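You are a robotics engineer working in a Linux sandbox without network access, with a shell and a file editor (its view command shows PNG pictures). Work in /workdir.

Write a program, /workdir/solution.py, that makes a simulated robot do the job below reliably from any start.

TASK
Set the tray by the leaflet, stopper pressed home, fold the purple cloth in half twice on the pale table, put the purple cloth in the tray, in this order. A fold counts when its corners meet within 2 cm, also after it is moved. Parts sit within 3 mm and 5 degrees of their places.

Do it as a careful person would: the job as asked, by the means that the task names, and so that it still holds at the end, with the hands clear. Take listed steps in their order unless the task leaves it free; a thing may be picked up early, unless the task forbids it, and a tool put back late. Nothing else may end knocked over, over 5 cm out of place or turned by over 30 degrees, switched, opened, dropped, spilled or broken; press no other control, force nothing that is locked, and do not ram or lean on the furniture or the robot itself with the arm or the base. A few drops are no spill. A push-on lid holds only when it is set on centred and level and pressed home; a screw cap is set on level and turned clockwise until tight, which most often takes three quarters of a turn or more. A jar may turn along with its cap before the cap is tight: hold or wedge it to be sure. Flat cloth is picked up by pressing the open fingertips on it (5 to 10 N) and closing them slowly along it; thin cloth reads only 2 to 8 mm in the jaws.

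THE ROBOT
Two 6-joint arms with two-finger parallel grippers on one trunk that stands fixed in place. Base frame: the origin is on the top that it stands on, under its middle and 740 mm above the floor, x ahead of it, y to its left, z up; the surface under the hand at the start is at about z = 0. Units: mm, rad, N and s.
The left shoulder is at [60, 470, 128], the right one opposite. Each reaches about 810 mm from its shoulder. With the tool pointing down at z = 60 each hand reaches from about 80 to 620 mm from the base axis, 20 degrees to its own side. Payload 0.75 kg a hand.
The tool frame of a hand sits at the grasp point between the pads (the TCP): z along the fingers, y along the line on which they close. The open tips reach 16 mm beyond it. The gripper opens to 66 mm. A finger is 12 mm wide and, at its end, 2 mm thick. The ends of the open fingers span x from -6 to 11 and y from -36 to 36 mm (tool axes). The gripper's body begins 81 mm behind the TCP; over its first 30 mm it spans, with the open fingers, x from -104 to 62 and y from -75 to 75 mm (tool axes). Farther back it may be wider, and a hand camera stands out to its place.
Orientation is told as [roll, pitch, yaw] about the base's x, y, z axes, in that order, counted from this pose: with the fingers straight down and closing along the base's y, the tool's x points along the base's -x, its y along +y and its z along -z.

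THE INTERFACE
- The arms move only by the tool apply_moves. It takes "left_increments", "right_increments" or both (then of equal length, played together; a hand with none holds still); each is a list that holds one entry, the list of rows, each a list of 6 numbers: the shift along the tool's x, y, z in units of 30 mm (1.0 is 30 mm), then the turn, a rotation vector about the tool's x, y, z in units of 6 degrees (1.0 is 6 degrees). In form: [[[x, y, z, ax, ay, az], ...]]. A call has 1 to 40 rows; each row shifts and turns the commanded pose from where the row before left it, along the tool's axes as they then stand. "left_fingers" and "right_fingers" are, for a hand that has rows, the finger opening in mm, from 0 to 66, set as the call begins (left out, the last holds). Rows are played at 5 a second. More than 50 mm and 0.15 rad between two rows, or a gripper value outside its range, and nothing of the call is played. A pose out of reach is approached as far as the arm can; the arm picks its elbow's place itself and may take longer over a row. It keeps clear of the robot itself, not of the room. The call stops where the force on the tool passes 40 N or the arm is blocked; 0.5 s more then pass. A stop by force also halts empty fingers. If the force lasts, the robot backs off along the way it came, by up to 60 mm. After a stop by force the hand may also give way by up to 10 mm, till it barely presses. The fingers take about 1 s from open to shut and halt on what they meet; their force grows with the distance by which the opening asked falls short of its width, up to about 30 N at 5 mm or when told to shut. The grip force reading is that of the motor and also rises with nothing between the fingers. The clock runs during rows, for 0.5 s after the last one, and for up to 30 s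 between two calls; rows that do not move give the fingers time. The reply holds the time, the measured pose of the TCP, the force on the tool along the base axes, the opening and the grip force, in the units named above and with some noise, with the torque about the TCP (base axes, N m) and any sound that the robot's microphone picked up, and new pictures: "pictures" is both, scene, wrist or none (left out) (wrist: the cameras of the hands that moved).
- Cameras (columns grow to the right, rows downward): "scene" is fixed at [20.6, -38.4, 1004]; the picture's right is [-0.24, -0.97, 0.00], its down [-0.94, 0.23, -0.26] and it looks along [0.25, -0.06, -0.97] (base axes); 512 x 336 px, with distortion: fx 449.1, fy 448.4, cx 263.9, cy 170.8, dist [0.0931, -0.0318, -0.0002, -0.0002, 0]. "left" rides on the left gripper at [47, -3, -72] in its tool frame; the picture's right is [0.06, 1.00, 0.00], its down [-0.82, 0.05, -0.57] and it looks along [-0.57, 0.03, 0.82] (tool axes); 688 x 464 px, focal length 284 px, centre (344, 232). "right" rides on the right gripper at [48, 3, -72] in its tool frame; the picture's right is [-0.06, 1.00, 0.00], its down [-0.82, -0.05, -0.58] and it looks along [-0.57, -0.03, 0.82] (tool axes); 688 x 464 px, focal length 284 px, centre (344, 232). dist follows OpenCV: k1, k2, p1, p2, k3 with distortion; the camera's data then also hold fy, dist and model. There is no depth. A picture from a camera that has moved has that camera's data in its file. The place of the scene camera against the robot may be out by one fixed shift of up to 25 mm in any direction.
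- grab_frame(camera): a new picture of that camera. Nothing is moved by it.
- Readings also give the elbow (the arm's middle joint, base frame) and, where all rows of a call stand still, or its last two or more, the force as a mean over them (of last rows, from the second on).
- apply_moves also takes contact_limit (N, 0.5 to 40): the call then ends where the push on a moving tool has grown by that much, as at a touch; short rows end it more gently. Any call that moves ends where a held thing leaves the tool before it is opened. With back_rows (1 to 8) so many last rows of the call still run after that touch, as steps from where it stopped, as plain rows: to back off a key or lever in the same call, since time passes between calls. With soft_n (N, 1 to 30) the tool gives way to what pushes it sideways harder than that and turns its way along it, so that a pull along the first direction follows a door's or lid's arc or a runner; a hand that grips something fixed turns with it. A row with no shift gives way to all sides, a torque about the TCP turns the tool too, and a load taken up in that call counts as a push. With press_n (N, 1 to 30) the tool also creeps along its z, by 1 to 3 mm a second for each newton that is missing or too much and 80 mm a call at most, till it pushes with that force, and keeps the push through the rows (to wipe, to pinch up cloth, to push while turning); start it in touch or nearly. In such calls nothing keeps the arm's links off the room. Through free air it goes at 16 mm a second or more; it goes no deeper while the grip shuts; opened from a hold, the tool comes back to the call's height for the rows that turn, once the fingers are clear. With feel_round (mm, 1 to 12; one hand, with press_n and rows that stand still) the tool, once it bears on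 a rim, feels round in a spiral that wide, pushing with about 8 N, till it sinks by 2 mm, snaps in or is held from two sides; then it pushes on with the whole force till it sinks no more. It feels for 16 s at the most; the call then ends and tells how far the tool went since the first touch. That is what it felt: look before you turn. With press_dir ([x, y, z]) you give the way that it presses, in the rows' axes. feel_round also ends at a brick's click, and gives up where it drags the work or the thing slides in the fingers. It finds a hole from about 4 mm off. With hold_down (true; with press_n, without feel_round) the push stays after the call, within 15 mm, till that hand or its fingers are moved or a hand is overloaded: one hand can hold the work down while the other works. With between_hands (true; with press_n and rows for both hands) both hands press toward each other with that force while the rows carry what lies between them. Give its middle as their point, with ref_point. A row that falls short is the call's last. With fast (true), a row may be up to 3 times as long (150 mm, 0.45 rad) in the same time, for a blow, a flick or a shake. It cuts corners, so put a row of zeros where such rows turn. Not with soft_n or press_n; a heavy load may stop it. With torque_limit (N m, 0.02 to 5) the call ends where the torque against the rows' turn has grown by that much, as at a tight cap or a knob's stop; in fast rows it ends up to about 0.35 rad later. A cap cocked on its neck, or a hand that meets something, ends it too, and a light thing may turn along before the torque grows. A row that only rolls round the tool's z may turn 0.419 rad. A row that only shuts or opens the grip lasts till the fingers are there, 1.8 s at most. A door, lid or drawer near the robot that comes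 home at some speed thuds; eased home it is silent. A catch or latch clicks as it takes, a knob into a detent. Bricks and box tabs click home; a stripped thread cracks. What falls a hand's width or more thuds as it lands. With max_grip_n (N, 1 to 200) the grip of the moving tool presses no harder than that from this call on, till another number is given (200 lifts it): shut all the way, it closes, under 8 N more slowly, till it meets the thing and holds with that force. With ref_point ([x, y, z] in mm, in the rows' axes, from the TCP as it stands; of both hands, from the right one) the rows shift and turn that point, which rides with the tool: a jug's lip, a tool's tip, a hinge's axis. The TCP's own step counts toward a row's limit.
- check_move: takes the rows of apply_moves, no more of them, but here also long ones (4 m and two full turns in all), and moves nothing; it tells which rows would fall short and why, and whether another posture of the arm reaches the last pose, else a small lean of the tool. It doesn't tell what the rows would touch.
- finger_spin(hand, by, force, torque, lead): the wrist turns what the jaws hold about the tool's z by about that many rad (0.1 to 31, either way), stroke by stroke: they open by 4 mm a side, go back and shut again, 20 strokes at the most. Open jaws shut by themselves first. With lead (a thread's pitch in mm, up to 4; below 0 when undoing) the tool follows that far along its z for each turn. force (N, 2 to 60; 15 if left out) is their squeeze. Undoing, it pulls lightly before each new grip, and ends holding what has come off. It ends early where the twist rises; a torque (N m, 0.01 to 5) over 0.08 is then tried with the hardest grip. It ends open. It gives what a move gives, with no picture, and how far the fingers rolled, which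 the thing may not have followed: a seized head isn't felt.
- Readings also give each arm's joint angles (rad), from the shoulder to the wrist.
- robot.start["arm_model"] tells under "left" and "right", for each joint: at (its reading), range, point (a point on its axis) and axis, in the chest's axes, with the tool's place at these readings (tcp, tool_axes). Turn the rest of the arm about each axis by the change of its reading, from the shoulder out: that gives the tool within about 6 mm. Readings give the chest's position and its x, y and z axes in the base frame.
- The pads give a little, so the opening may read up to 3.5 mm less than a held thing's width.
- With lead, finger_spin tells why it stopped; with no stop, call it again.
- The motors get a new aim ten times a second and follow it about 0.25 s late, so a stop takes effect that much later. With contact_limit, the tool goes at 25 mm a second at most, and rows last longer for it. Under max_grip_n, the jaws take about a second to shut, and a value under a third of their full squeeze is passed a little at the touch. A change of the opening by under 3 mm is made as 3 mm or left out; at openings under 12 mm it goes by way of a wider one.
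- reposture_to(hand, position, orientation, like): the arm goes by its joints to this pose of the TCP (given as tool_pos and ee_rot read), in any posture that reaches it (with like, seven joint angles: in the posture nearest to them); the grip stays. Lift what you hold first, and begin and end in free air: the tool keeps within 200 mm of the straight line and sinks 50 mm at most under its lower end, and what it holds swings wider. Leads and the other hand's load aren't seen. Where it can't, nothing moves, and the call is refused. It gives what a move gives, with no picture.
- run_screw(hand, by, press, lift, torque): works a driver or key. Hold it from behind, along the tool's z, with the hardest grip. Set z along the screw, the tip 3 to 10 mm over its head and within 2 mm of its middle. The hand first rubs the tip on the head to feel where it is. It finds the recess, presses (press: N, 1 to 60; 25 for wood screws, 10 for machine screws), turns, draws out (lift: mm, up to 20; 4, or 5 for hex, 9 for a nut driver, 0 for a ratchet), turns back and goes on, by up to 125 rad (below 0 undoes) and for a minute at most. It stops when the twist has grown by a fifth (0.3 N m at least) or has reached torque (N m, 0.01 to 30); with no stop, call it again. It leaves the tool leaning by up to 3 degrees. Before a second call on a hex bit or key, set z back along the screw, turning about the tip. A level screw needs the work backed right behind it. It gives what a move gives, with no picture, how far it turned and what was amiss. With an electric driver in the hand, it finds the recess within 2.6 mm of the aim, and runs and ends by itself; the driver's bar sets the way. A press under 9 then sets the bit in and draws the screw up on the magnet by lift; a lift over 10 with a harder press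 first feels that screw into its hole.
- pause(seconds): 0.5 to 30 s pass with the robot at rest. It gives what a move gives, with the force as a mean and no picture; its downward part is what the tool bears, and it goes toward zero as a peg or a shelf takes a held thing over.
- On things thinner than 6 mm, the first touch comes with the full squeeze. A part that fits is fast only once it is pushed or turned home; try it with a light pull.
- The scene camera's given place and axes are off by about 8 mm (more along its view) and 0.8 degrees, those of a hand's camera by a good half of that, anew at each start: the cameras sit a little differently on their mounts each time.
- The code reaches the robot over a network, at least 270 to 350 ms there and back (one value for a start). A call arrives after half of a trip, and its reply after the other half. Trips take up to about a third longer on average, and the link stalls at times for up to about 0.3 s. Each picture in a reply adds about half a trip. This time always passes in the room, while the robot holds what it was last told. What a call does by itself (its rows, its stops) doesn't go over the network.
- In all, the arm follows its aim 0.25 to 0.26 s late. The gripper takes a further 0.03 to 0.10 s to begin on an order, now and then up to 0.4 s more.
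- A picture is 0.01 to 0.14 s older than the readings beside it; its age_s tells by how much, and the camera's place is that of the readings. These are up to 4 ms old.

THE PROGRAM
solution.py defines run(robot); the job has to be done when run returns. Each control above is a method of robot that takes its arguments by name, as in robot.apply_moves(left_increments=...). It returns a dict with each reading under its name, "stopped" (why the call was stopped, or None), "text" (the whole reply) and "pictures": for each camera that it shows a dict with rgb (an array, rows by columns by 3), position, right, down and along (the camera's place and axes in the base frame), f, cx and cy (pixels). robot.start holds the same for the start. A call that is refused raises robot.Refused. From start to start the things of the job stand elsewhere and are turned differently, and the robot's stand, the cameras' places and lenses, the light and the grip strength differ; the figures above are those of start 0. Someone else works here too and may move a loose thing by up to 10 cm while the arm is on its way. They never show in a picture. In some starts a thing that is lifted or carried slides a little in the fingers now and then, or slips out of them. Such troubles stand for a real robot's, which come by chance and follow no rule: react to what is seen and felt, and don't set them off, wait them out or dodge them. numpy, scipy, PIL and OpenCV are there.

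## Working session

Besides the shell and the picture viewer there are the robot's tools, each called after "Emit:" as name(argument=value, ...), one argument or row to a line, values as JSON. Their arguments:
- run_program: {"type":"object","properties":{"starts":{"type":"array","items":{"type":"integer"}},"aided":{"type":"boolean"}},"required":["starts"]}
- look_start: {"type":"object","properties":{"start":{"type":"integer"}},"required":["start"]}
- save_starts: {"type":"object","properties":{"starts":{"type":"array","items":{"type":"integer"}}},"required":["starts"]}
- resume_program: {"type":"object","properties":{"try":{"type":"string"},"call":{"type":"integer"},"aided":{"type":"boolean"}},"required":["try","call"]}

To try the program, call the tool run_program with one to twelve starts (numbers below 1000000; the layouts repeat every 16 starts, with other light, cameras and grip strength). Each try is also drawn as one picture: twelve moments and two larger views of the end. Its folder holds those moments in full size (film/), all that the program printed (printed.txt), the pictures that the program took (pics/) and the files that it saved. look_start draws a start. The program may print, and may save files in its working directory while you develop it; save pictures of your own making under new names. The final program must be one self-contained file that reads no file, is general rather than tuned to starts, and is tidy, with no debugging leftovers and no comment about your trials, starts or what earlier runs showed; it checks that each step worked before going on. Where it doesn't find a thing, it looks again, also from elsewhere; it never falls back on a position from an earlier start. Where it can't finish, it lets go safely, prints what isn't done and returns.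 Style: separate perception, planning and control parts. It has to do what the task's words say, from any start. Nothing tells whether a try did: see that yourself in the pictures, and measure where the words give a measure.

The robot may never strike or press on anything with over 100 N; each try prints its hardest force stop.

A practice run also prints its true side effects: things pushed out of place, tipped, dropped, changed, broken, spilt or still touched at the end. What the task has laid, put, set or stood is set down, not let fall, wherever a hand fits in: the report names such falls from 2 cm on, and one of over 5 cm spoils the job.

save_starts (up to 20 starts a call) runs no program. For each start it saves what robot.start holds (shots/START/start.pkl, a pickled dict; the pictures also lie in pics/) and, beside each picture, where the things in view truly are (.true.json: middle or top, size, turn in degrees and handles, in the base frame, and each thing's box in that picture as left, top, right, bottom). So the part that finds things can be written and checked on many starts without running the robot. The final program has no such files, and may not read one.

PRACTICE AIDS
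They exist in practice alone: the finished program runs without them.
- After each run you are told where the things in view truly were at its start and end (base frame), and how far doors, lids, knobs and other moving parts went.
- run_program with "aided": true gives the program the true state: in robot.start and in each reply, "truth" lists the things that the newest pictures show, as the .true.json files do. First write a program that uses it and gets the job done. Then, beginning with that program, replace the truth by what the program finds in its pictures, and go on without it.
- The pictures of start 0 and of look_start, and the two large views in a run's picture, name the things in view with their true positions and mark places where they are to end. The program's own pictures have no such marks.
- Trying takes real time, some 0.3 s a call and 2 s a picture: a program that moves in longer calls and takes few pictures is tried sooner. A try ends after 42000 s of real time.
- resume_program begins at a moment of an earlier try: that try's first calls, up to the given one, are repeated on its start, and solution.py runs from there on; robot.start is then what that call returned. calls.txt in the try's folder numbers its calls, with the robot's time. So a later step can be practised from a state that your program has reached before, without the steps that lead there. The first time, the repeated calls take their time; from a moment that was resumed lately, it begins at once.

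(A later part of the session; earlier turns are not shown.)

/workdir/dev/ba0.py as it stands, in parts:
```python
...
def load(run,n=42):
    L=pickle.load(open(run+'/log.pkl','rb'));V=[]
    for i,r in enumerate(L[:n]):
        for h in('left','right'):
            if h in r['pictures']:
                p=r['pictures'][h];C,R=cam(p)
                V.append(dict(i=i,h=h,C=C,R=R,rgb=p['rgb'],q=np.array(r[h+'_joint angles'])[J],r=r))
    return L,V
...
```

```bash
cd /workdir; cat src/70_tray_work.py; cat src/10_geometry.py
```

```text
# =============================================================================
# Control: setting the tray
# =============================================================================

SURE = 0.42         # support from which a fit is believed


class TrayWork:
    """Puts flask, stopper and bowl in their places, as the leaflet shows them."""

    def __init__(self, crew, views):
        self.crew, self.rig, self.arms, self.room = crew, crew.rig, crew.arms, crew.room
        self.placed = set()         # the parts that a close look has shown in their seats
        self.misses = []            # the places where a close look did not show the part
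        self.handled = {}           # where a hand has last had each part
        self.stopper_tight = False
        self.cloth_moves = 0
        self.note_parts(views)

    # ---- finding -------------------------------------------------------------

    def note_part(self, views, shape):
        """Records where the views show a part; if they do not show it, it is forgotten."""
        ghosts = [place for place in self.misses if self.missed(place) > 1]
        part = find_part(views, shape, self.room, ghosts, self.handled.get(shape))
        if SEATS[shape] in RINGS or SEATS[shape] in self.placed:
            at_home = refit_upright(nearest_views(views, self.home(shape).centre), self.home(shape), 6)
            if at_home.support > max(SURE, part.support - 0.12 if part else 0):
                part = at_home
        self.room.parts.pop(shape, None)
        if part and part.support > 0.2:
            self.room.parts[shape] = part
        say("found", show(part))  #D

    def note_parts(self, views):
        for shape in SEATS:
            if shape in self.placed:
                self.room.parts[shape] = self.home(shape)
            else:
                self.note_part(views, shape)

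    def look_again(self):
        """Surveys the table, and from more places if that does not show every part well."""
        for thorough in (False, True):
            self.note_parts(self.crew.survey(thorough))
            if all(shape in self.placed or shape in self.room.parts and self.room.parts[shape].support > 0.5
                   for shape in SEATS):
                return

    def missed(self, place):
        return sum(dist(place, miss) < 25 for miss in self.misses)

    def home(self, shape):
        seat = self.room.parts[SEATS[shape]]
        foot = seat.top - 10 * UP if shape is STOPPER else seat.foot
        return Part(shape, foot + shape.height / 2 * UP)

    def is_seated(self, part):
        """Whether a part is seen upright in its seat."""
        if part.support < SURE or SEATS[part.shape] not in self.room.parts:
            return False
        off = part.centre - self.home(part.shape).centre
        aside, above, tilt = (5.0, 9.0, 0.25) if part.shape is STOPPER else (8.0, 6.0, 0.08)
        return np.hypot(*off[:2]) < aside and off[2] < above and part.tilt < tilt

    def note_close(self, part):
        """Records a part as a close look shows it."""
        self.room.parts[part.shape] = part
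        self.placed.discard(part.shape)
        if self.is_seated(part):
            self.placed.add(part.shape)

    # ---- taking and putting --------------------------------------------------

    def holds(self, hand, grasp):
        return abs(self.arms[hand].opening + 1.5 - grasp.width) < 4.5

    def keep_holding(self, hand, grasp):
        if not self.holds(hand, grasp):
            raise Setback("a part has slipped out of the fingers")

    def take(self, hand, part, grasp):
        """Grips and lifts a part. Returns it in tool axes, or None after noting where it is now."""
        arm, shape = self.arms[hand], part.shape
        self.crew.park(OTHER[hand])
        views = self.crew.inspect(hand, grasp.pose, opening=FULL_OPEN)
        seen = refit(views, part)
        if seen.support < 0.62:
            other = fit_any_way(views, shape, part.centre[:2], self.room.level(part.centre[:2]))
            seen = other if other.support > seen.support + 0.04 else seen
        say("seen", hand, show(seen), "last", refit(views[-1:], seen, 2).support)  #D
        if min(seen.support, refit(views[-1:], seen, 2).support) < SURE:
            self.misses.append(part.centre)
            self.look_again()
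            return None
        self.note_close(seen)
        if angle_between(seen.axis, part.axis) > 0.2 or shape in self.placed:
            return None
        pose = holding_pose(part.moved(grasp.pose.inverse()), seen, grasp.pose.R)
        near = backed_off(pose, min(shape.height / 2 + 18, 45))
        self.rig.move({hand: near}, fingers={hand: grasp.opening}, rest=2)
        self.rig.settle({hand: near}, 1.0, 3)
        self.rig.move({hand: pose}, step=8)
        self.rig.settle({hand: pose}, 0.9, 2)
        if dist(arm.pose.p, pose.p) < 4:
            held = seen.moved(arm.pose.inverse())
            self.rig.fingers({hand: min(grasp.width + 4, grasp.opening)}, rows=1)
            self.rig.fingers({hand: 0})
            say("gripped", arm.pose.p - pose.p, arm.opening, arm.grip)  #D
            if self.holds(hand, grasp):
                self.rig.move({hand: arm.pose.shifted(25 * UP)}, step=10, pictures="wrist")
            if self.holds(hand, grasp):
                return self.see_held(hand, Part(shape, held.centre * (1, 0, 1),
                                                unit(held.axis * (1, 0, 1))))
        say("take failed", arm.pose.p - pose.p, arm.opening)  #D
        self.let_go(hand, grasp)
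        self.check(hand, shape)
        return None

    def see_held(self, hand, held):
        """How a part sits in the fingers by now, from the picture of the last move."""
        seen = held_part(self.rig.picture(hand), held)
        keep(self.rig.picture(hand), "held"); say("held", seen.centre - held.centre, np.degrees(seen.axis - held.axis), seen.support)  #D
        return seen if seen.support > 0.3 else held

    def let_go(self, hand, grasp):
        arm = self.arms[hand]
        self.rig.fingers({hand: min(arm.opening + 8, grasp.opening)}, rows=2)
        self.rig.fingers({hand: grasp.opening}, rows=1)
        self.rig.move({hand: backed_off(arm.pose, 55)}, step=15)

    def lower(self, hand, held, grasp, target, exactly):
        """Sets a held part down from just above a target until it bears.

        Returns the part in tool axes and how far above the target it has stopped.
        """
        arm = self.arms[hand]
        for _ in range(3):
            self.keep_holding(hand, grasp)
            self.rig.move({hand: holding_pose(held, target, arm.pose.R).shifted(15 * UP)},
                          step=15, pictures="wrist")
            self.keep_holding(hand, grasp)
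            before, held = held, self.see_held(hand, held)
            if dist(before.foot, held.foot) < 3:
                break
        pose = holding_pose(held, target, arm.pose.R)
        for height, tolerance in ((13, 0.6), (6, 1.5))[not exactly:]:
            self.rig.move({hand: pose.shifted(height * UP)}, step=4)
            self.rig.settle({hand: pose.shifted(height * UP)}, tolerance)
        height = self.crew.press_down(hand, pose, 1.8)
        say("lowered", arm.pose.p - pose.p, arm.force, arm.opening)  #D
        return held, height

    def put_home(self, hand, held, grasp):
        """Tries to set a held part into its seat. Returns the part in tool axes, and the outcome."""
        arm, shape, kind = self.arms[hand], held.shape, SEATS[held.shape]
        for _ in range(3):
            pose = placement(self.room, arm, held, self.home(shape), grasp.opening)[0]
            if pose is None or angle_between(pose.R[:, 2], -UP) > 0.7:
                break
            seat = refit_upright(self.crew.inspect(hand, pose, held=held), self.room.parts[kind], 14)
            say("seat", show(seat), seat.centre - self.room.parts[kind].centre)  #D
            self.keep_holding(hand, grasp)
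            if seat.support < 0.56:
                self.placed.discard(kind)
                break
            self.room.parts[kind] = seat
            held, height = self.lower(hand, held, grasp, self.home(shape), True)
            if height < (7 if shape is STOPPER else 4) or self.snapped():
                return held, True
            self.rig.move({hand: arm.pose.shifted(15 * UP)}, step=8)
        return held, False

    def put_down(self, hand, held, grasp, targets):
        """Sets a held part on the table at the first target that the arm can reach."""
        arm = self.arms[hand]
        for target in targets:
            pose = placement(self.room, arm, held, target, grasp.opening)[0]
            if pose:
                self.crew.travel(hand, pose.shifted(25 * UP), held)
                return self.lower(hand, held, grasp, target, False)[0]
        raise Setback(f"there is no room to put the {held.shape.name} down")

    def check(self, hand, shape):
        """Looks at a part from where the hand has drawn back to, and from one side."""
        arm = self.arms[hand]
        self.rig.fingers({hand: FULL_OPEN}, rows=2, pictures="wrist")
        views = [self.rig.picture(hand)]
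        keep(views[0], "check")  #D
        stands = [Pose(arm.pose.apply((-20, aside, -15)), arm.pose.R) for aside in (50, -50)]
        views += [self.crew.look(hand, stand) for stand in stands if arm.margin(stand) > 0.05][:2]
        seen = refit(views, self.room.parts[shape])
        say("check", show(seen), seen.centre - self.home(shape).centre)  #D
        self.note_close(seen)
        if seen.support < SURE:
            self.look_again()

    def snapped(self):
        """Whether the stopper has been heard to snap in since it was last taken."""
        self.stopper_tight |= any("snap" in sound for sound in self.rig.sounds)
        return self.stopper_tight

    # ---- the steps -----------------------------------------------------------

    def move_part(self, part, move):
        hand, grasp, shape = move.hand, move.grasp, part.shape
        homeward = dist(move.target.centre, self.home(shape).centre) < 1
        held = self.take(hand, part, grasp)
        if not held:
            return
        if shape is STOPPER:
            self.rig.sounds, self.stopper_tight = [], False
        held, seated = self.put_home(hand, held, grasp) if homeward else (held, False)
        if not seated:
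            spots = relay_spots(self.room, self.arms, shape)
            held = self.put_down(hand, held, grasp, [move.target] * (not homeward)
                                 + [Part.resting(shape, spot, 0) for spot in spots])
        self.room.parts[shape] = held.moved(self.arms[hand].pose)
        self.let_go(hand, grasp)
        if homeward and not seated:
            self.look_again()
        else:
            self.check(hand, shape)

    def press_stopper(self):
        """Presses the stopper with the shut finger tips, and feels whether it is home."""
        arm, top = self.arms["right"], self.room.parts[STOPPER].top
        pose = tips_at(top, hand_axes(arm.bearing(top)))
        self.crew.travel("right", pose.shifted(25 * UP), opening=8)
        self.rig.settle({"right": pose.shifted(8 * UP)})
        self.crew.press_down("right", pose, 1.5)
        self.rig.press("right", 26)
        proud = arm.tips[2] - self.home(STOPPER).top[2]
        self.stopper_tight = self.snapped() or proud < 3.2
        say("pressed", arm.pose.p - pose.p, arm.force, proud, self.stopper_tight)  #D
        self.rig.move({"right": pose.shifted(55 * UP)}, step=10)
        self.check("right", STOPPER)

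    def next_part(self):
        """The first part in the leaflet's order that is not yet in its place, or None."""
        return next((shape for shape in SEATS if shape not in self.placed
                     or shape is STOPPER and not self.snapped()), None)

    def under_cloth(self, part, move):
        """Whether the cloth hides a part, lies on it or is in the way of the fingers."""
        if not part:
            return True
        rim = part.centre[:2] + (part.shape.radius + 10) * along(np.linspace(0, 2 * np.pi, 16))
        around = np.mean(self.room.cloth.distance(at_level(rim, 3)) < 2)
        return around > 0.4 or around > 0 and (not move or move.grasp.in_cloth or move.merit < -2
                                               or part.support < 0.55 or self.missed(part.centre))

    def advance(self, shape, move_cloth):
        """Does the next thing that a part needs."""
        if shape in self.placed:
            return self.press_stopper()
        part = self.room.parts.get(shape)
        move = part and plan_move(self.room, self.arms, part, self.home(shape))
        say("plan", shape.name, move and (move.hand, move.merit, move.grasp.width, move.grasp.in_cloth, move.grasp.pose.yaw, move.grasp.pose.R[:, 2], move.target.centre, move.target.tilt))  #D
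        if self.under_cloth(part, move) and self.cloth_moves < 4:
            self.cloth_moves, self.misses = self.cloth_moves + 1, []
            move_cloth(part)
            self.look_again()
        elif move:
            try:
                self.move_part(part, move)
            finally:
                self.handled[shape] = self.arms[move.hand].tips[:2]
        else:
            self.misses += [part.centre] if part and part.support < 0.5 else []
            raise Setback(f"the {shape.name} cannot be " + ("taken" if part else "found"))

    def set_tray(self, move_cloth):
        """Works through the leaflet. `move_cloth` takes the cloth off a part."""
        if any(shape not in self.room.parts or self.room.parts[shape].support < 0.3 for shape in SEATS):
            self.look_again()
        for _ in range(30):
            shape = self.next_part()
            if shape is None:
                return
            try:
                self.advance(shape, move_cloth)
            except Setback:
                say("SETBACK", sys.exc_info()[1])  #D
                self.crew.put_everything_down()
                self.look_again()
        raise Unfinished(f"the {shape.name} is not in its place")

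    def confirm(self):
        """Whether a close look shows all three parts in their seats. Others are struck off."""
        middle = (self.room.parts[SMALL_RING].centre + self.room.parts[LARGE_RING].centre)[:2] / 2
        yaw, arm = self.room.tray.yaw, self.arms["right"]
        stands = [leaning(self.room, arm, at(middle - 75 * along(yaw + swerve), 150), hand_axes(yaw + swerve))
                  for swerve in (0.6, 0.0, -0.6)]
        views = [self.crew.look("right", stand, opening=FULL_OPEN) for stand in stands]
        for shape in SEATS:
            seen = refit_upright(views, self.home(shape), 8)
            say("confirm", show(seen), seen.centre - self.home(shape).centre)  #D
            if seen.support < SURE:
                self.placed.discard(shape)
        return self.next_part() is None


import itertools
from dataclasses import dataclass, field, replace
from functools import cached_property

import cv2
import numpy as np
from scipy import ndimage
from scipy.spatial import cKDTree
from scipy.spatial.distance import cdist
from scipy.spatial.transform import Rotation

HANDS = ("left", "right")
UP = np.array([0.0, 0.0, 1.0])
TOOL_DOWN = np.diag([-1.0, 1.0, -1.0])


class Unfinished(Exception):
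    """A step could not be done, even after looking and trying again."""


class Setback(Unfinished):
    """One attempt has failed; another may succeed."""


# =============================================================================
# Geometry and kinematics
# =============================================================================

def unit(v):
    v = np.asarray(v, float)
    return v / np.maximum(np.linalg.norm(v, axis=-1, keepdims=True), 1e-9)


def dist(a, b):
    return float(np.linalg.norm(np.subtract(a, b)))


def at(xy, z):
    return np.array([xy[0], xy[1], z], float)


def heading(v):
    return float(np.arctan2(v[1], v[0]))


def along(angle):
    return np.stack([np.cos(angle), np.sin(angle)], -1)


def angle_between(a, b):
    return float(np.arccos(np.clip(unit(a) @ unit(b), -1, 1)))


def lattice(*axes):
    return np.stack(np.meshgrid(*axes, indexing="ij"), -1).reshape(-1, len(axes))


def at_level(points, z):
    return np.concatenate([points, np.full(np.shape(points)[:-1] + (1,), z)], -1)


def wrap(angle, period=2 * np.pi):
    return (angle + period / 2) % period - period / 2


def turn(vector):
    return cv2.Rodrigues(np.asarray(vector, float))[0]


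def turn_vector(matrix):
    return Rotation.from_matrix(matrix).as_rotvec()


def swing(a, b):
    """The smallest turn that takes direction a to direction b."""
    axis = np.cross(a, b)
    if np.linalg.norm(axis) < 1e-6:
        axis = np.cross(a, [0.6, 0.8, 0.0])
    return turn(unit(axis) * angle_between(a, b))


def skew(v):
    half = np.zeros(v.shape[:-1] + (3, 3))
    half[..., 0, 1], half[..., 0, 2], half[..., 1, 2] = -v[..., 2], v[..., 1], -v[..., 0]
    return half - np.swapaxes(half, -1, -2)


def hand_axes(yaw, lean=0.0, toward=None):
    """Tool axes with the fingers down, their tips swung by `lean` toward a heading."""
    toward = yaw if toward is None else toward
    return turn(lean * at(along(toward - np.pi / 2), 0)) @ turn(yaw * UP) @ TOOL_DOWN


@dataclass
class Pose:
    p: np.ndarray
    R: np.ndarray

    def __matmul__(self, other):
        return Pose(self.p + self.R @ other.p, self.R @ other.R)

    def inverse(self):
        return Pose(-self.R.T @ self.p, self.R.T)

    def apply(self, points):
        return np.asarray(points, float) @ self.R.T + self.p

    def shifted(self, offset):
        return Pose(self.p + offset, self.R)

    @property
    def yaw(self):
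        return heading(self.R[:, 1]) - np.pi / 2


class Chain:
    """Kinematics of one arm, built from the robot's own description of it."""

    JOINTS = [0, 1, 3, 4, 5, 6]

    def __init__(self, model, chest):
        readings = np.array(model["at"])[self.JOINTS]
        axes = unit(np.array(model["axis"])[self.JOINTS])
        points = np.array(model["point"])[self.JOINTS] + chest
        frame, self.axes, self.points = Pose(np.zeros(3), np.eye(3)), [], []
        for reading, axis, point in zip(readings, axes, points):
            self.axes.append(np.round(frame.R @ axis))
            self.points.append(frame.apply(point))
            frame = frame @ self._hinge(axis, point, -reading)
        self.tcp = frame.apply(np.array(model["tcp"]) + chest)
        self.signs = np.sum(self.axes, axis=1)
        self.limits = np.array(model["range"])[self.JOINTS]
        self.shoulder = self.points[1]

    @staticmethod
    def _hinge(axis, point, angle):
        rotation = turn(axis * angle)
        return Pose(point - rotation @ point, rotation)

    def links(self, q):
        """The tool's pose, and the axis and a point of each joint."""
        frame, axes, points = Pose(np.zeros(3), np.eye(3)), [], []
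        for angle, axis, point in zip(q, self.axes, self.points):
            axes.append(frame.R @ axis)
            points.append(frame.apply(point))
            frame = frame @ self._hinge(axis, point, angle)
        return Pose(frame.apply(self.tcp), frame.R), np.array(axes), np.array(points)

    def forward(self, q):
        return self.links(q)[0]

    def inverse(self, pose):
        """Joint angles with the elbow up, or None if the arm is too short."""
        shoulder, elbow, wrist = self.points[1], self.points[2], self.points[4]
        goal = pose.p - pose.R[:, 2] * (self.tcp[2] - wrist[2]) - shoulder
        upper, fore = elbow - shoulder, wrist - elbow
        a, b = np.linalg.norm(upper), np.linalg.norm(fore)
        cosine = (goal @ goal - a * a - b * b) / (2 * a * b)
        if abs(cosine) > 1:
            return None
        bend, kink = np.arccos(cosine), np.arctan2(upper[0], upper[2])
        bearing = heading(goal)
        pitch = (np.arctan2(np.hypot(*goal[:2]), goal[2]) - kink
                 - np.arctan2(b * np.sin(bend), a + b * cosine))
        rest = (turn(bearing * UP) @ turn([0, pitch + bend + kink, 0])).T @ pose.R
        return self.signs * [bearing, pitch, bend + kink, np.arctan2(rest[1, 2], rest[0, 2]),
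                             np.arccos(np.clip(rest[2, 2], -1, 1)),
                             np.arctan2(rest[2, 1], -rest[2, 0])]

    def margin(self, q):
        """How far a posture is from joint limits and singularities, in rad."""
        if q is None:
            return -1.0
        return min((q - self.limits[:, 0]).min(), (self.limits[:, 1] - q).min(),
                   q[2] - 0.36, q[4] - 0.2)
```

```bash
cd /workdir; python3 dev/s2.py 059 | cut -c1-420; cat dev/x1.py dev/x6.py; cat src/86_common.py dev/wrap.py
```

```text
== 059_start38 tray 147 t=335
 157 t=372  R1:216 R1:227 L3:348f L2:239 L2:242 R0:255 R0:283 L2:375 P271 L3:290 R1:299 L3:348f L2:247 L2:267 R0:332f R3:224 R3:235 !the hands would meet!
 368 t=1081  R2:281 L0:283 R2:311 L0:356 P246 L1:305 R3:312 L1:296 R3:309 L1:309 R3:323f R0:252 R0:260 L2:329 P239 !no two corners of the cloth can be found! O(206x342 117,89)
 586 t=1774  R3:325 P227 R2:350 L0:351f L1:257 L1:264 R3:313 L1:302 R3:306 L1:297 R3:316f R0:263 R0:281 L2:349f L2:184 L1:205 !no two corners of the cloth can be found!
== 059_start46 tray 149 t=361
 159 t=397  R1:208 R1:203 !the hands would meet!
 212 t=553  R2:267 R2:270 L1:306 R3:351 P265 [stop stopped in row 4 (right h] LAY0@294 O(241x287 3,6) LAY0@312 O(236x290 2,8) LAY1@331 S1@337(ex 6,-6 sup 0.785 c13 s4.4 T4/9/301)
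 337 t=935  L1:271 R3:351 P239 R2:202 R2:218 L1:216 L1:218 R2:303 L0:277 R1:276 R1:282 L0:305 R2:361 P242 R3:322f R0:227 R0:230 L2:293 !no two corners of the cloth can be found!
 596 t=1708  L2:346f L1:264 R0:403 P267 LAY0@663 O(233x286 8,-0) LAY0@684 O(234x286 3,27) stroke O(233x285 3,28) O(233x286 3,28) stroke O(234x284 3,30)
== 059_start64 tray 180 t=446
 190 t=482  L2:356f L0:201 L0:225 R1:291 L3:331f L0:271 R2:313 L0:339f L2:260 R1:324 L3:322 P271 LAY0@377 O(222x286 32,5) LAY0@396 O(234x290 4,10) stroke O(234x290 3,8) O(234x290 3,8) O(233x292 3,8) O(233x290 3,8) O(233x291 3,8) O(233x291 3,8)
 444 t=1244  R1:322 L3:320 P243 L2:305 R0:269 R0:270 L2:276 R0:290 R0:291 L2:232 L2:262 R1:271 R1:267 L2:280 R0:268 R0:268 L2:257 R1:304 !no two corners of the cloth can be found!
== 059_start66 tray 151 t=322
 161 t=357  R2:198 R2:222 !the hands would meet!
 190 t=458  R0:268 R0:266 L2:312 R0:348f R0:187 R2:212 L1:319 P252 LAY0@296 O(230x288 29,4) stroke O(229x288 18,4) LAY0@327 O(218x293 0,9) O(219x293 2,9) O(218x293 1,8) O(218x293 1,8) O(218x293 1,9) O(219x293 1,9)
 363 t=958  !the cloth is not where it should be! O(220x294 -0,10)
 375 t=999  L1:327 P266 !the cloth is not where it should be! O(215x290 1,18)
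 414 t=1126  R3:303 L1:308 R3:360 P280 LAY0@483 O(217x289 2,3) LAY0@502 O(209x291 11,4) stroke O(208x292 6,4) [stop stopped in row 21 (right ] !a move was cut short: stopped in row 21 (right h!
 554 t=1546  L0:286 R2:263 R2:263 L1:278 R2:287 L0:273 R3:308 L1:313 R3:308 L1:307 R3:323 P287 LAY0@724 O(213x287 2,7) O(212x288 2,6) O(213x288 2,7) O(212x288 2,6) O(212x287 2,6) O(212x287 2,5)
== 059_start67 tray 164 t=354
 174 t=390  L2:323 P197 !the left hand cannot pinch at [ 251. -105.]! O(219x288 2,-1)
 225 t=548  R0:305 [stop stopped in row 4 (left ha] !a move was cut short: stopped in row 4 (left han!
 262 t=659  R2:338 L0:303 R2:364f R1:299 L3:365 [stop stopped in row 4 (right h] R1:366 P275 LAY0@375 O(208x286 3,12) stroke O(209x286 3,13) LAY0@406 O(239x292 8,1) LAY0@425 O(222x292 2,4) LAY0@446 O(235x293 10,2) stroke O(236x292 10,2)
 468 t=1227  [stop stopped in row 4 (left ha] L3:343 R1:362f R0:248 R0:253 L1:240 L1:245 R0:229 R0:227 L1:223 L1:231 !the hands would meet! !the hands would meet! !the hands would meet! !the hands would meet! !the hands would meet! !the hands would meet! !the hands would meet! !the hands would meet! !the hands would meet! !the hands would meet! !the hands would meet! !the hands would meet! !the hands would meet! !the
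== 059_start69 [stop stopped in row 2 (right h] !a move was cut short: stopped in row 2 (right ha! [stop stopped in row 3 (right h] !the flask cannot be taken! !the flask cannot be taken! !the flask cannot be taken! !the flask cannot be taken! !the flask cannot be taken! !the flask cannot be taken! !the flask cannot be taken! !the flask cannot be taken! !the flask cannot be taken! !the flask cannot be taken! !the fla
== 059_start72 [stop stopped in row 2 (left ha] !a move was cut short: stopped in row 2 (left han! tray 238 t=610
 248 t=646  L3:347 P276 LAY0@291 O(235x294 -1,1) O(234x294 -1,-0) O(235x293 -0,0) O(235x294 -1,-1) O(235x294 0,-0) O(235x294 -0,0) O(235x294 -0,0)
 333 t=889  L3:328 R1:367 P271 LAY0@375 O(238x295 2,11) stroke O(238x294 2,8) LAY0@408 O(242x292 15,0) stroke O(242x292 16,-1) LAY0@439 O(251x298 2,10) LAY0@458 O(236x294 13,-1) stroke O(236x294 15,-0)
 476 t=1279  L3:325 R1:345 P254 R0:333 P269 LAY0@554 O(241x291 17,-0) stroke O(241x290 16,-1) O(241x290 16,-1) stroke O(240x290 16,-1) O(241x290 17,-1) stroke O(240x290 17,-1)
 610 t=1634  L3:305 R1:359 P259 LAY0@658 O(234x293 9,10) stroke O(234x292 8,12) LAY0@687 O(249x293 12,4) stroke O(249x294 10,3) LAY0@717 O(251x297 3,10) stroke O(252x296 3,11)
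== 059_start75 tray 225 t=522
 235 t=557  L3:364 P277 LAY0@268 O(236x292 1,2) LAY0@287 O(237x295 1,8) LAY1@305 S1@311(ex 9,-2 sup 0.935 c7 s3.2 T5/6/298) LAY2@335 S2@340(ex 5,1 sup 0.959 c5 s2.2 T7/10/16) scoop2.4 S2@370(ex 10,6 sup 0.768 c11 s5.6 T6/14/34) !the cloth does not lie well in the tray!
 380 t=974  R0:398f R1:268 L2:353 R0:316 P187 R3:351 P273 LAY0@488 O(227x286 -0,11) stroke O(227x286 1,12) LAY0@520 O(239x287 19,5) stroke O(239x288 11,4) LAY0@550 O(248x291 2,2) LAY0@569 O(252x292 9,1) LAY1@586 S1@592(ex 10,-8 sup 0.84 c5 s3.3 T5/11/302) LAY2@616 S2@621(ex 6,2 sup 0.787 c13 s8.7 T7/9/19)
 621 t=1655  R0:271 L2:324f L3:179 L3:195 !the hands would meet!
def state(robot, runs):
    c = robot.start["clock"]; key = min(runs, key=lambda k: abs(k - c)); run, job = runs[key]
    robot = Spy(robot); crew = resumed_crew(robot, run); job(crew, ClothWork(crew))
def nextvar(V):
    f = "/workdir/dev/counter"; k = int(open(f).read()); open(f, "w").write(str(k + 1)); say("VARIANT", k, V[k % len(V)]); return V[k % len(V)]
def trial(crew, cw):
    top = cw.overview(); sheet = top.folded(1) or top.rectangle(np.array([290, 145.]))
    cw.fold(top, sheet, 2)
    top = cw.overview(); sheet = top.folded(2) or top.rectangle(np.array([145, 145.]))
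    cw.stow(top, sheet, 26) and cw.is_stowed()

def run(robot): state(robot, {570: ("042_start35", trial), 616: ("042_start37", trial), 607: ("042_start40", trial), 579: ("048_start48", trial), 678: ("048_start53", trial)})
def show_top(top, tag="top", marks=(), box=(40, 560, -420, 330)):
    im = top.rgb[:, :, ::-1].copy()
    for p in (top.outline - top.CORNER).astype(int): im[p[0], p[1]] = (0, 255, 255)
    x0, x1, y0, y1 = box; y0 = max(y0, -520)
    im = np.ascontiguousarray(im[x0:x1, int(y0 - top.CORNER[1]):int(y1 - top.CORNER[1])][::-1, ::-1])
    px = lambda c: (int(y1 - 1 - c[1]), int(x1 - 1 - c[0]))
    if DEV.get("truth") and "purple cloth" in DEV["truth"]:
        for k, c in enumerate(corners()):
            cv2.circle(im, px(c), 2, (0, 255, 0), -1); cv2.putText(im, f"{k}", px(c + [3, -3, 0]), 0, .45, (0, 255, 0), 1)
    for m in marks: cv2.drawMarker(im, px(m), (0, 0, 255), cv2.MARKER_TILTED_CROSS, 8)
    for x in range(100, 600, 100): cv2.putText(im, str(x), (0, x1 - x + 4), 0, .35, (0, 255, 255), 1)
    for y in range(-400, 400, 100): cv2.putText(im, str(y), (y1 - y - 12, 10), 0, .35, (0, 255, 255), 1)
    DEV["n"] += 1; cv2.imwrite(f"d{DEV['n']:03d}_{tag}.png", im)

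_run = run
def run(robot):
    import traceback
    try: _run(robot)
    except Exception as e:
        open("trace.txt", "w").write(traceback.format_exc()); print("EXC", repr(e), [f.name + ":" + str(f.lineno) for f in traceback.extract_tb(e.__traceback__)][2:])
```

```bash
cd /workdir; cat dev/tb.py dev/g6.py dev/s2.py; ls runs | tr '\n' ' '; python3 - <<'E'
import json,glob
for k in range(16):
    for f in sorted(glob.glob(f'shots/{k}/pics/*scene*.true.json')+glob.glob(f'shots/{k}/*scene*.true.json'))[:1]:
        d=json.load(open(f)); d=d if isinstance(d,list) else d.get('things',d)
        for t in d:
            if t['name']=='purple cloth': print(k,t['centre'] if 'centre' in t else '',[[int(v) for v in c] for c in t['own_corners']],t.get('top_z'))
E
```

```text
import sys,glob,cv2,numpy as np,re
# usage: tb.py run starts cols scale regex : T pictures cropped round the cloth
run,starts,cols,sc,pat=sys.argv[1],sys.argv[2].split(','),int(sys.argv[3]),float(sys.argv[4]),sys.argv[5]; H=int(sys.argv[6]) if len(sys.argv)>6 else 170
ims=[]
for s in starts:
    for f in sorted(glob.glob(f'runs/{run}_start{s}/d*.png'),key=lambda f:int(f.split('/')[-1][1:].split('_')[0])):
        if not re.search(pat,f.split('/')[-1]): continue
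        im=cv2.imread(f); m=np.argwhere((im[20:,30:]==(0,255,255)).all(-1))+(20,30); c=((m.max(0)+m.min(0))//2) if len(m) else (260,375)
        im=np.pad(im,((H,H),(H,H),(0,0)))[c[0]:c[0]+2*H,c[1]:c[1]+2*H]
        im=cv2.resize(im,None,fx=sc,fy=sc,interpolation=cv2.INTER_AREA); cv2.putText(im,f"{s} {f.split('/')[-1][1:-4]}",(2,im.shape[0]-4),0,.4,(0,255,0),1); ims.append(im)
ims+=[0*ims[0]]*(-len(ims)%cols)
cv2.imwrite('v/a.png',np.vstack([np.hstack(ims[i:i+cols]) for i in range(0,len(ims),cols)]))
import sys,glob,cv2,numpy as np,re
# Tline pictures of long lines, labelled with the held corner
ims=[]
for d in sys.argv[1].split(','):
    r,s=d.split(':'); D=f'runs/{r}_start{s}'
    fs=sorted(glob.glob(D+'/d*Tline.png'),key=lambda f:int(f.split('/')[-1][1:].split('_')[0]))
    ls=[l for l in open(D+'/log.txt') if re.search(r' line (left|right)',l)]
    for f,l in zip(fs,ls):
        w=l.split(); hand,L=w[3],float(w[4]); c=np.array([[int(v) for v in m] for m in re.findall(r'\((-?\d+) (-?\d+) (-?\d+)\)',l)])
        if not (float(sys.argv[2])<L<float(sys.argv[3])): continue
        im=cv2.imread(f)[130:480]; im=im[:,:520] if hand=='left' else im[:,160:680]
        k=np.argmax(c[:,1]*(1 if hand=='left' else -1))
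        im=cv2.resize(im,None,fx=.5,fy=.5,interpolation=cv2.INTER_AREA); cv2.putText(im,f"{s} {f.split('/')[-1][1:4]} {L:.0f} by{k}",(2,im.shape[0]-4),0,.45,(0,255,0),1); ims.append((k%2,im))
ims=[im for k,im in sorted(ims,key=lambda a:a[0])]; cols=6
ims+=[0*ims[0]]*(-len(ims)%cols)
cv2.imwrite('v/a.png',np.vstack([np.hstack(ims[i:i+cols]) for i in range(0,len(ims),cols)]))
import sys,glob,re,numpy as np
# one compact line per attempt
for d in sorted(glob.glob(f'/workdir/runs/{sys.argv[1]}*'),key=lambda d:int(d.split('start')[-1])):
    out='== '+d.split('/')[-1]
    for l in open(d+'/log.txt'):
        w=l.split()
        if len(w)<3: continue
        k=w[2]; c=np.array([[int(v) for v in m] for m in re.findall(r'\((-?\d+) (-?\d+) (-?\d+)\)',l)]); br=[[float(x) for x in b.split()] for b in re.findall(r'\[([-\d. ]+)\]',l)]
        if k=='SPREAD': out+=f'\n {w[0]} {w[1]} '
        elif k=='TRAY': out+=f' tray {w[0]} {w[1]}'
        elif k=='line': out+=f" {w[3][0].upper()}{np.argmax(c[:,1]*(1 if w[3]=='left' else -1)) if len(c) else ''}:{w[4]}"
        elif k=='flank': out+='f'
        elif k=='pair': out+=f' P{w[3]}'
        elif k=='laid': out+=f' LAY{w[3]}@{w[0]}'
        elif k=='stroked': out+=' stroke'
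        elif k=='opened' and br[1][0]>170 and float(l.split(']')[2].split()[1])>.35: out+=f' O({br[1][0]:.0f}x{br[1][1]:.0f} {br[2][1]:.0f},{br[2][2]:.0f})'
        elif k=='sheet': out+=f" S{w[3]}@{w[0]}(ex {br[1][0]:.0f},{br[1][1]:.0f} sup {l.split(']')[2].split()[1]} c{max(br[2]):.0f} s{max(br[3]):.1f} T{'/'.join(re.findall(r'[0-9]+',l.split('TRUE')[-1])) if 'TRUE' in l else ''})"
        elif k=='scooped': out+=f" scoop{w[3]}"
        elif k in('SETBACK','DONE'): out+=' !'+' '.join(w[2+(k=='SETBACK'):])[:48]+'!'
        elif k=='[stop]': out+=' [stop '+' '.join(w[3:])[:25]+']'
    print(out)
002_start0 003_start0 003_start14 003_start3 004_start3 005_start11 006_start11 007_start11 008_start11 009_start11 010_start11 011_start11 012_start11 013_start11 014_start11 015_start11 016_start11 017_start11 018_start11 019_start11 020_start11 021_start11 022_start11 023_start11 024_start11 025_start2 026_start0 026_start1 026_start10 026_start15 026_start5 026_start7 027_start1 027_start15 027_start5 027_start7 028_start0 028_start15 028_start5 028_start7 029_start0 029_start15 029_start3 029_start5 029_start7 030_start0 030_start10 030_start12 030_start2 030_start4 030_start7 031_start2 032_start2 033_start1 033_start10 033_start13 033_start14 033_start3 033_start4 033_start6 033_start9 034_start9 035_start14 036_start14 037_start14 038_start14 039_start14 040_start16 040_start18 040_start21 040_start23 040_start24 040_start27 040_start28 040_start31 041_start16 041_start18 041_start19 041_start24 041_start27 041_start28 042_start32 042_start34 042_start35 042_start37 042_start40 042_start43 042_start44 042_start47 043_start35 044_start35 045_start35 046_start35 047_start35 048_start33 048_start36 048_start38 048_start39 048_start41 048_start42 048_start45 048_start46 048_start48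 048_start53 049_start35 050_start35 051_start35 052_start35 053_start35 054_start35 055_start35 056_start33 056_start36 056_start38 056_start39 056_start41 056_start42 056_start45 056_start46 057_start46 058_start46 059_start38 059_start46 059_start64 059_start66 059_start67 059_start69 059_start72 059_start75 0 [379.0, -25.0, 21.0] [[407, 13, 3], [388, -100, 1], [336, 37, 21], [369, 97, 2]] 65.0
1 [376.0, -6.0, 21.0] [[395, 30, 1], [414, -93, 1], [374, 37, 5], [337, 88, 49]] 75.0
2 [326.0, -6.0, 20.0] [[344, 39, 3], [346, -89, 1], [331, 1, 36], [295, 84, 1]] 72.0
3 [350.0, 4.0, 19.0] [[378, 50, 1], [365, -74, 1], [311, 62, 22], [327, 128, 2]] 60.0
4 [261.0, -40.0, 18.0] [[288, 1, 1], [295, -132, 1], [258, 7, 9], [216, 64, 1]] 63.0
5 [298.0, -55.0, 18.0] [[336, -20, 2], [343, -150, 1], [275, 8, 34], [270, 65, 4]] 62.0
6 [324.0, -19.0, 17.0] [[377, -7, 3], [376, -104, 1], [297, 26, 27], [298, 79, 4]] 56.0
7 [329.0, 91.0, 20.0] [[357, 130, 1], [363, 2, 1], [303, 122, 20], [353, 172, 35]] 84.0
8 [405.0, -44.0, 20.0] [[431, 1, 3], [444, -118, 1], [374, 3, 26], [368, 70, 3]] 63.0
9 [333.0, 76.0, 19.0] [[352, 116, 1], [363, -17, 1], [349, 108, 25], [283, 172, 2]] 61.0
10 [381.0, -8.0, 21.0] [[395, 35, 3], [408, -83, 1], [328, 22, 43], [338, 103, 44]] 59.0
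11 [321.0, 78.0, 18.0] [[363, 110, 1], [337, -11, 1], [326, 122, 30], [320, 204, 3]] 57.0
12 [371.0, -74.0, 19.0] [[392, -30, 1], [415, -149, 1], [367, -34, 39], [349, 47, 1]] 62.0
13 [362.0, -15.0, 20.0] [[383, 25, 1], [370, -79, 1], [313, 38, 23], [337, 105, 1]] 67.0
14 [311.0, -47.0, 20.0] [[336, -8, 2], [360, -130, 1], [275, -9, 20], [278, 52, 1]] 62.0
15 [367.0, 41.0, 19.0] [[376, 73, 1], [347, -47, 13], [302, -66, 1], [290, 110, 1]] 58.0
```

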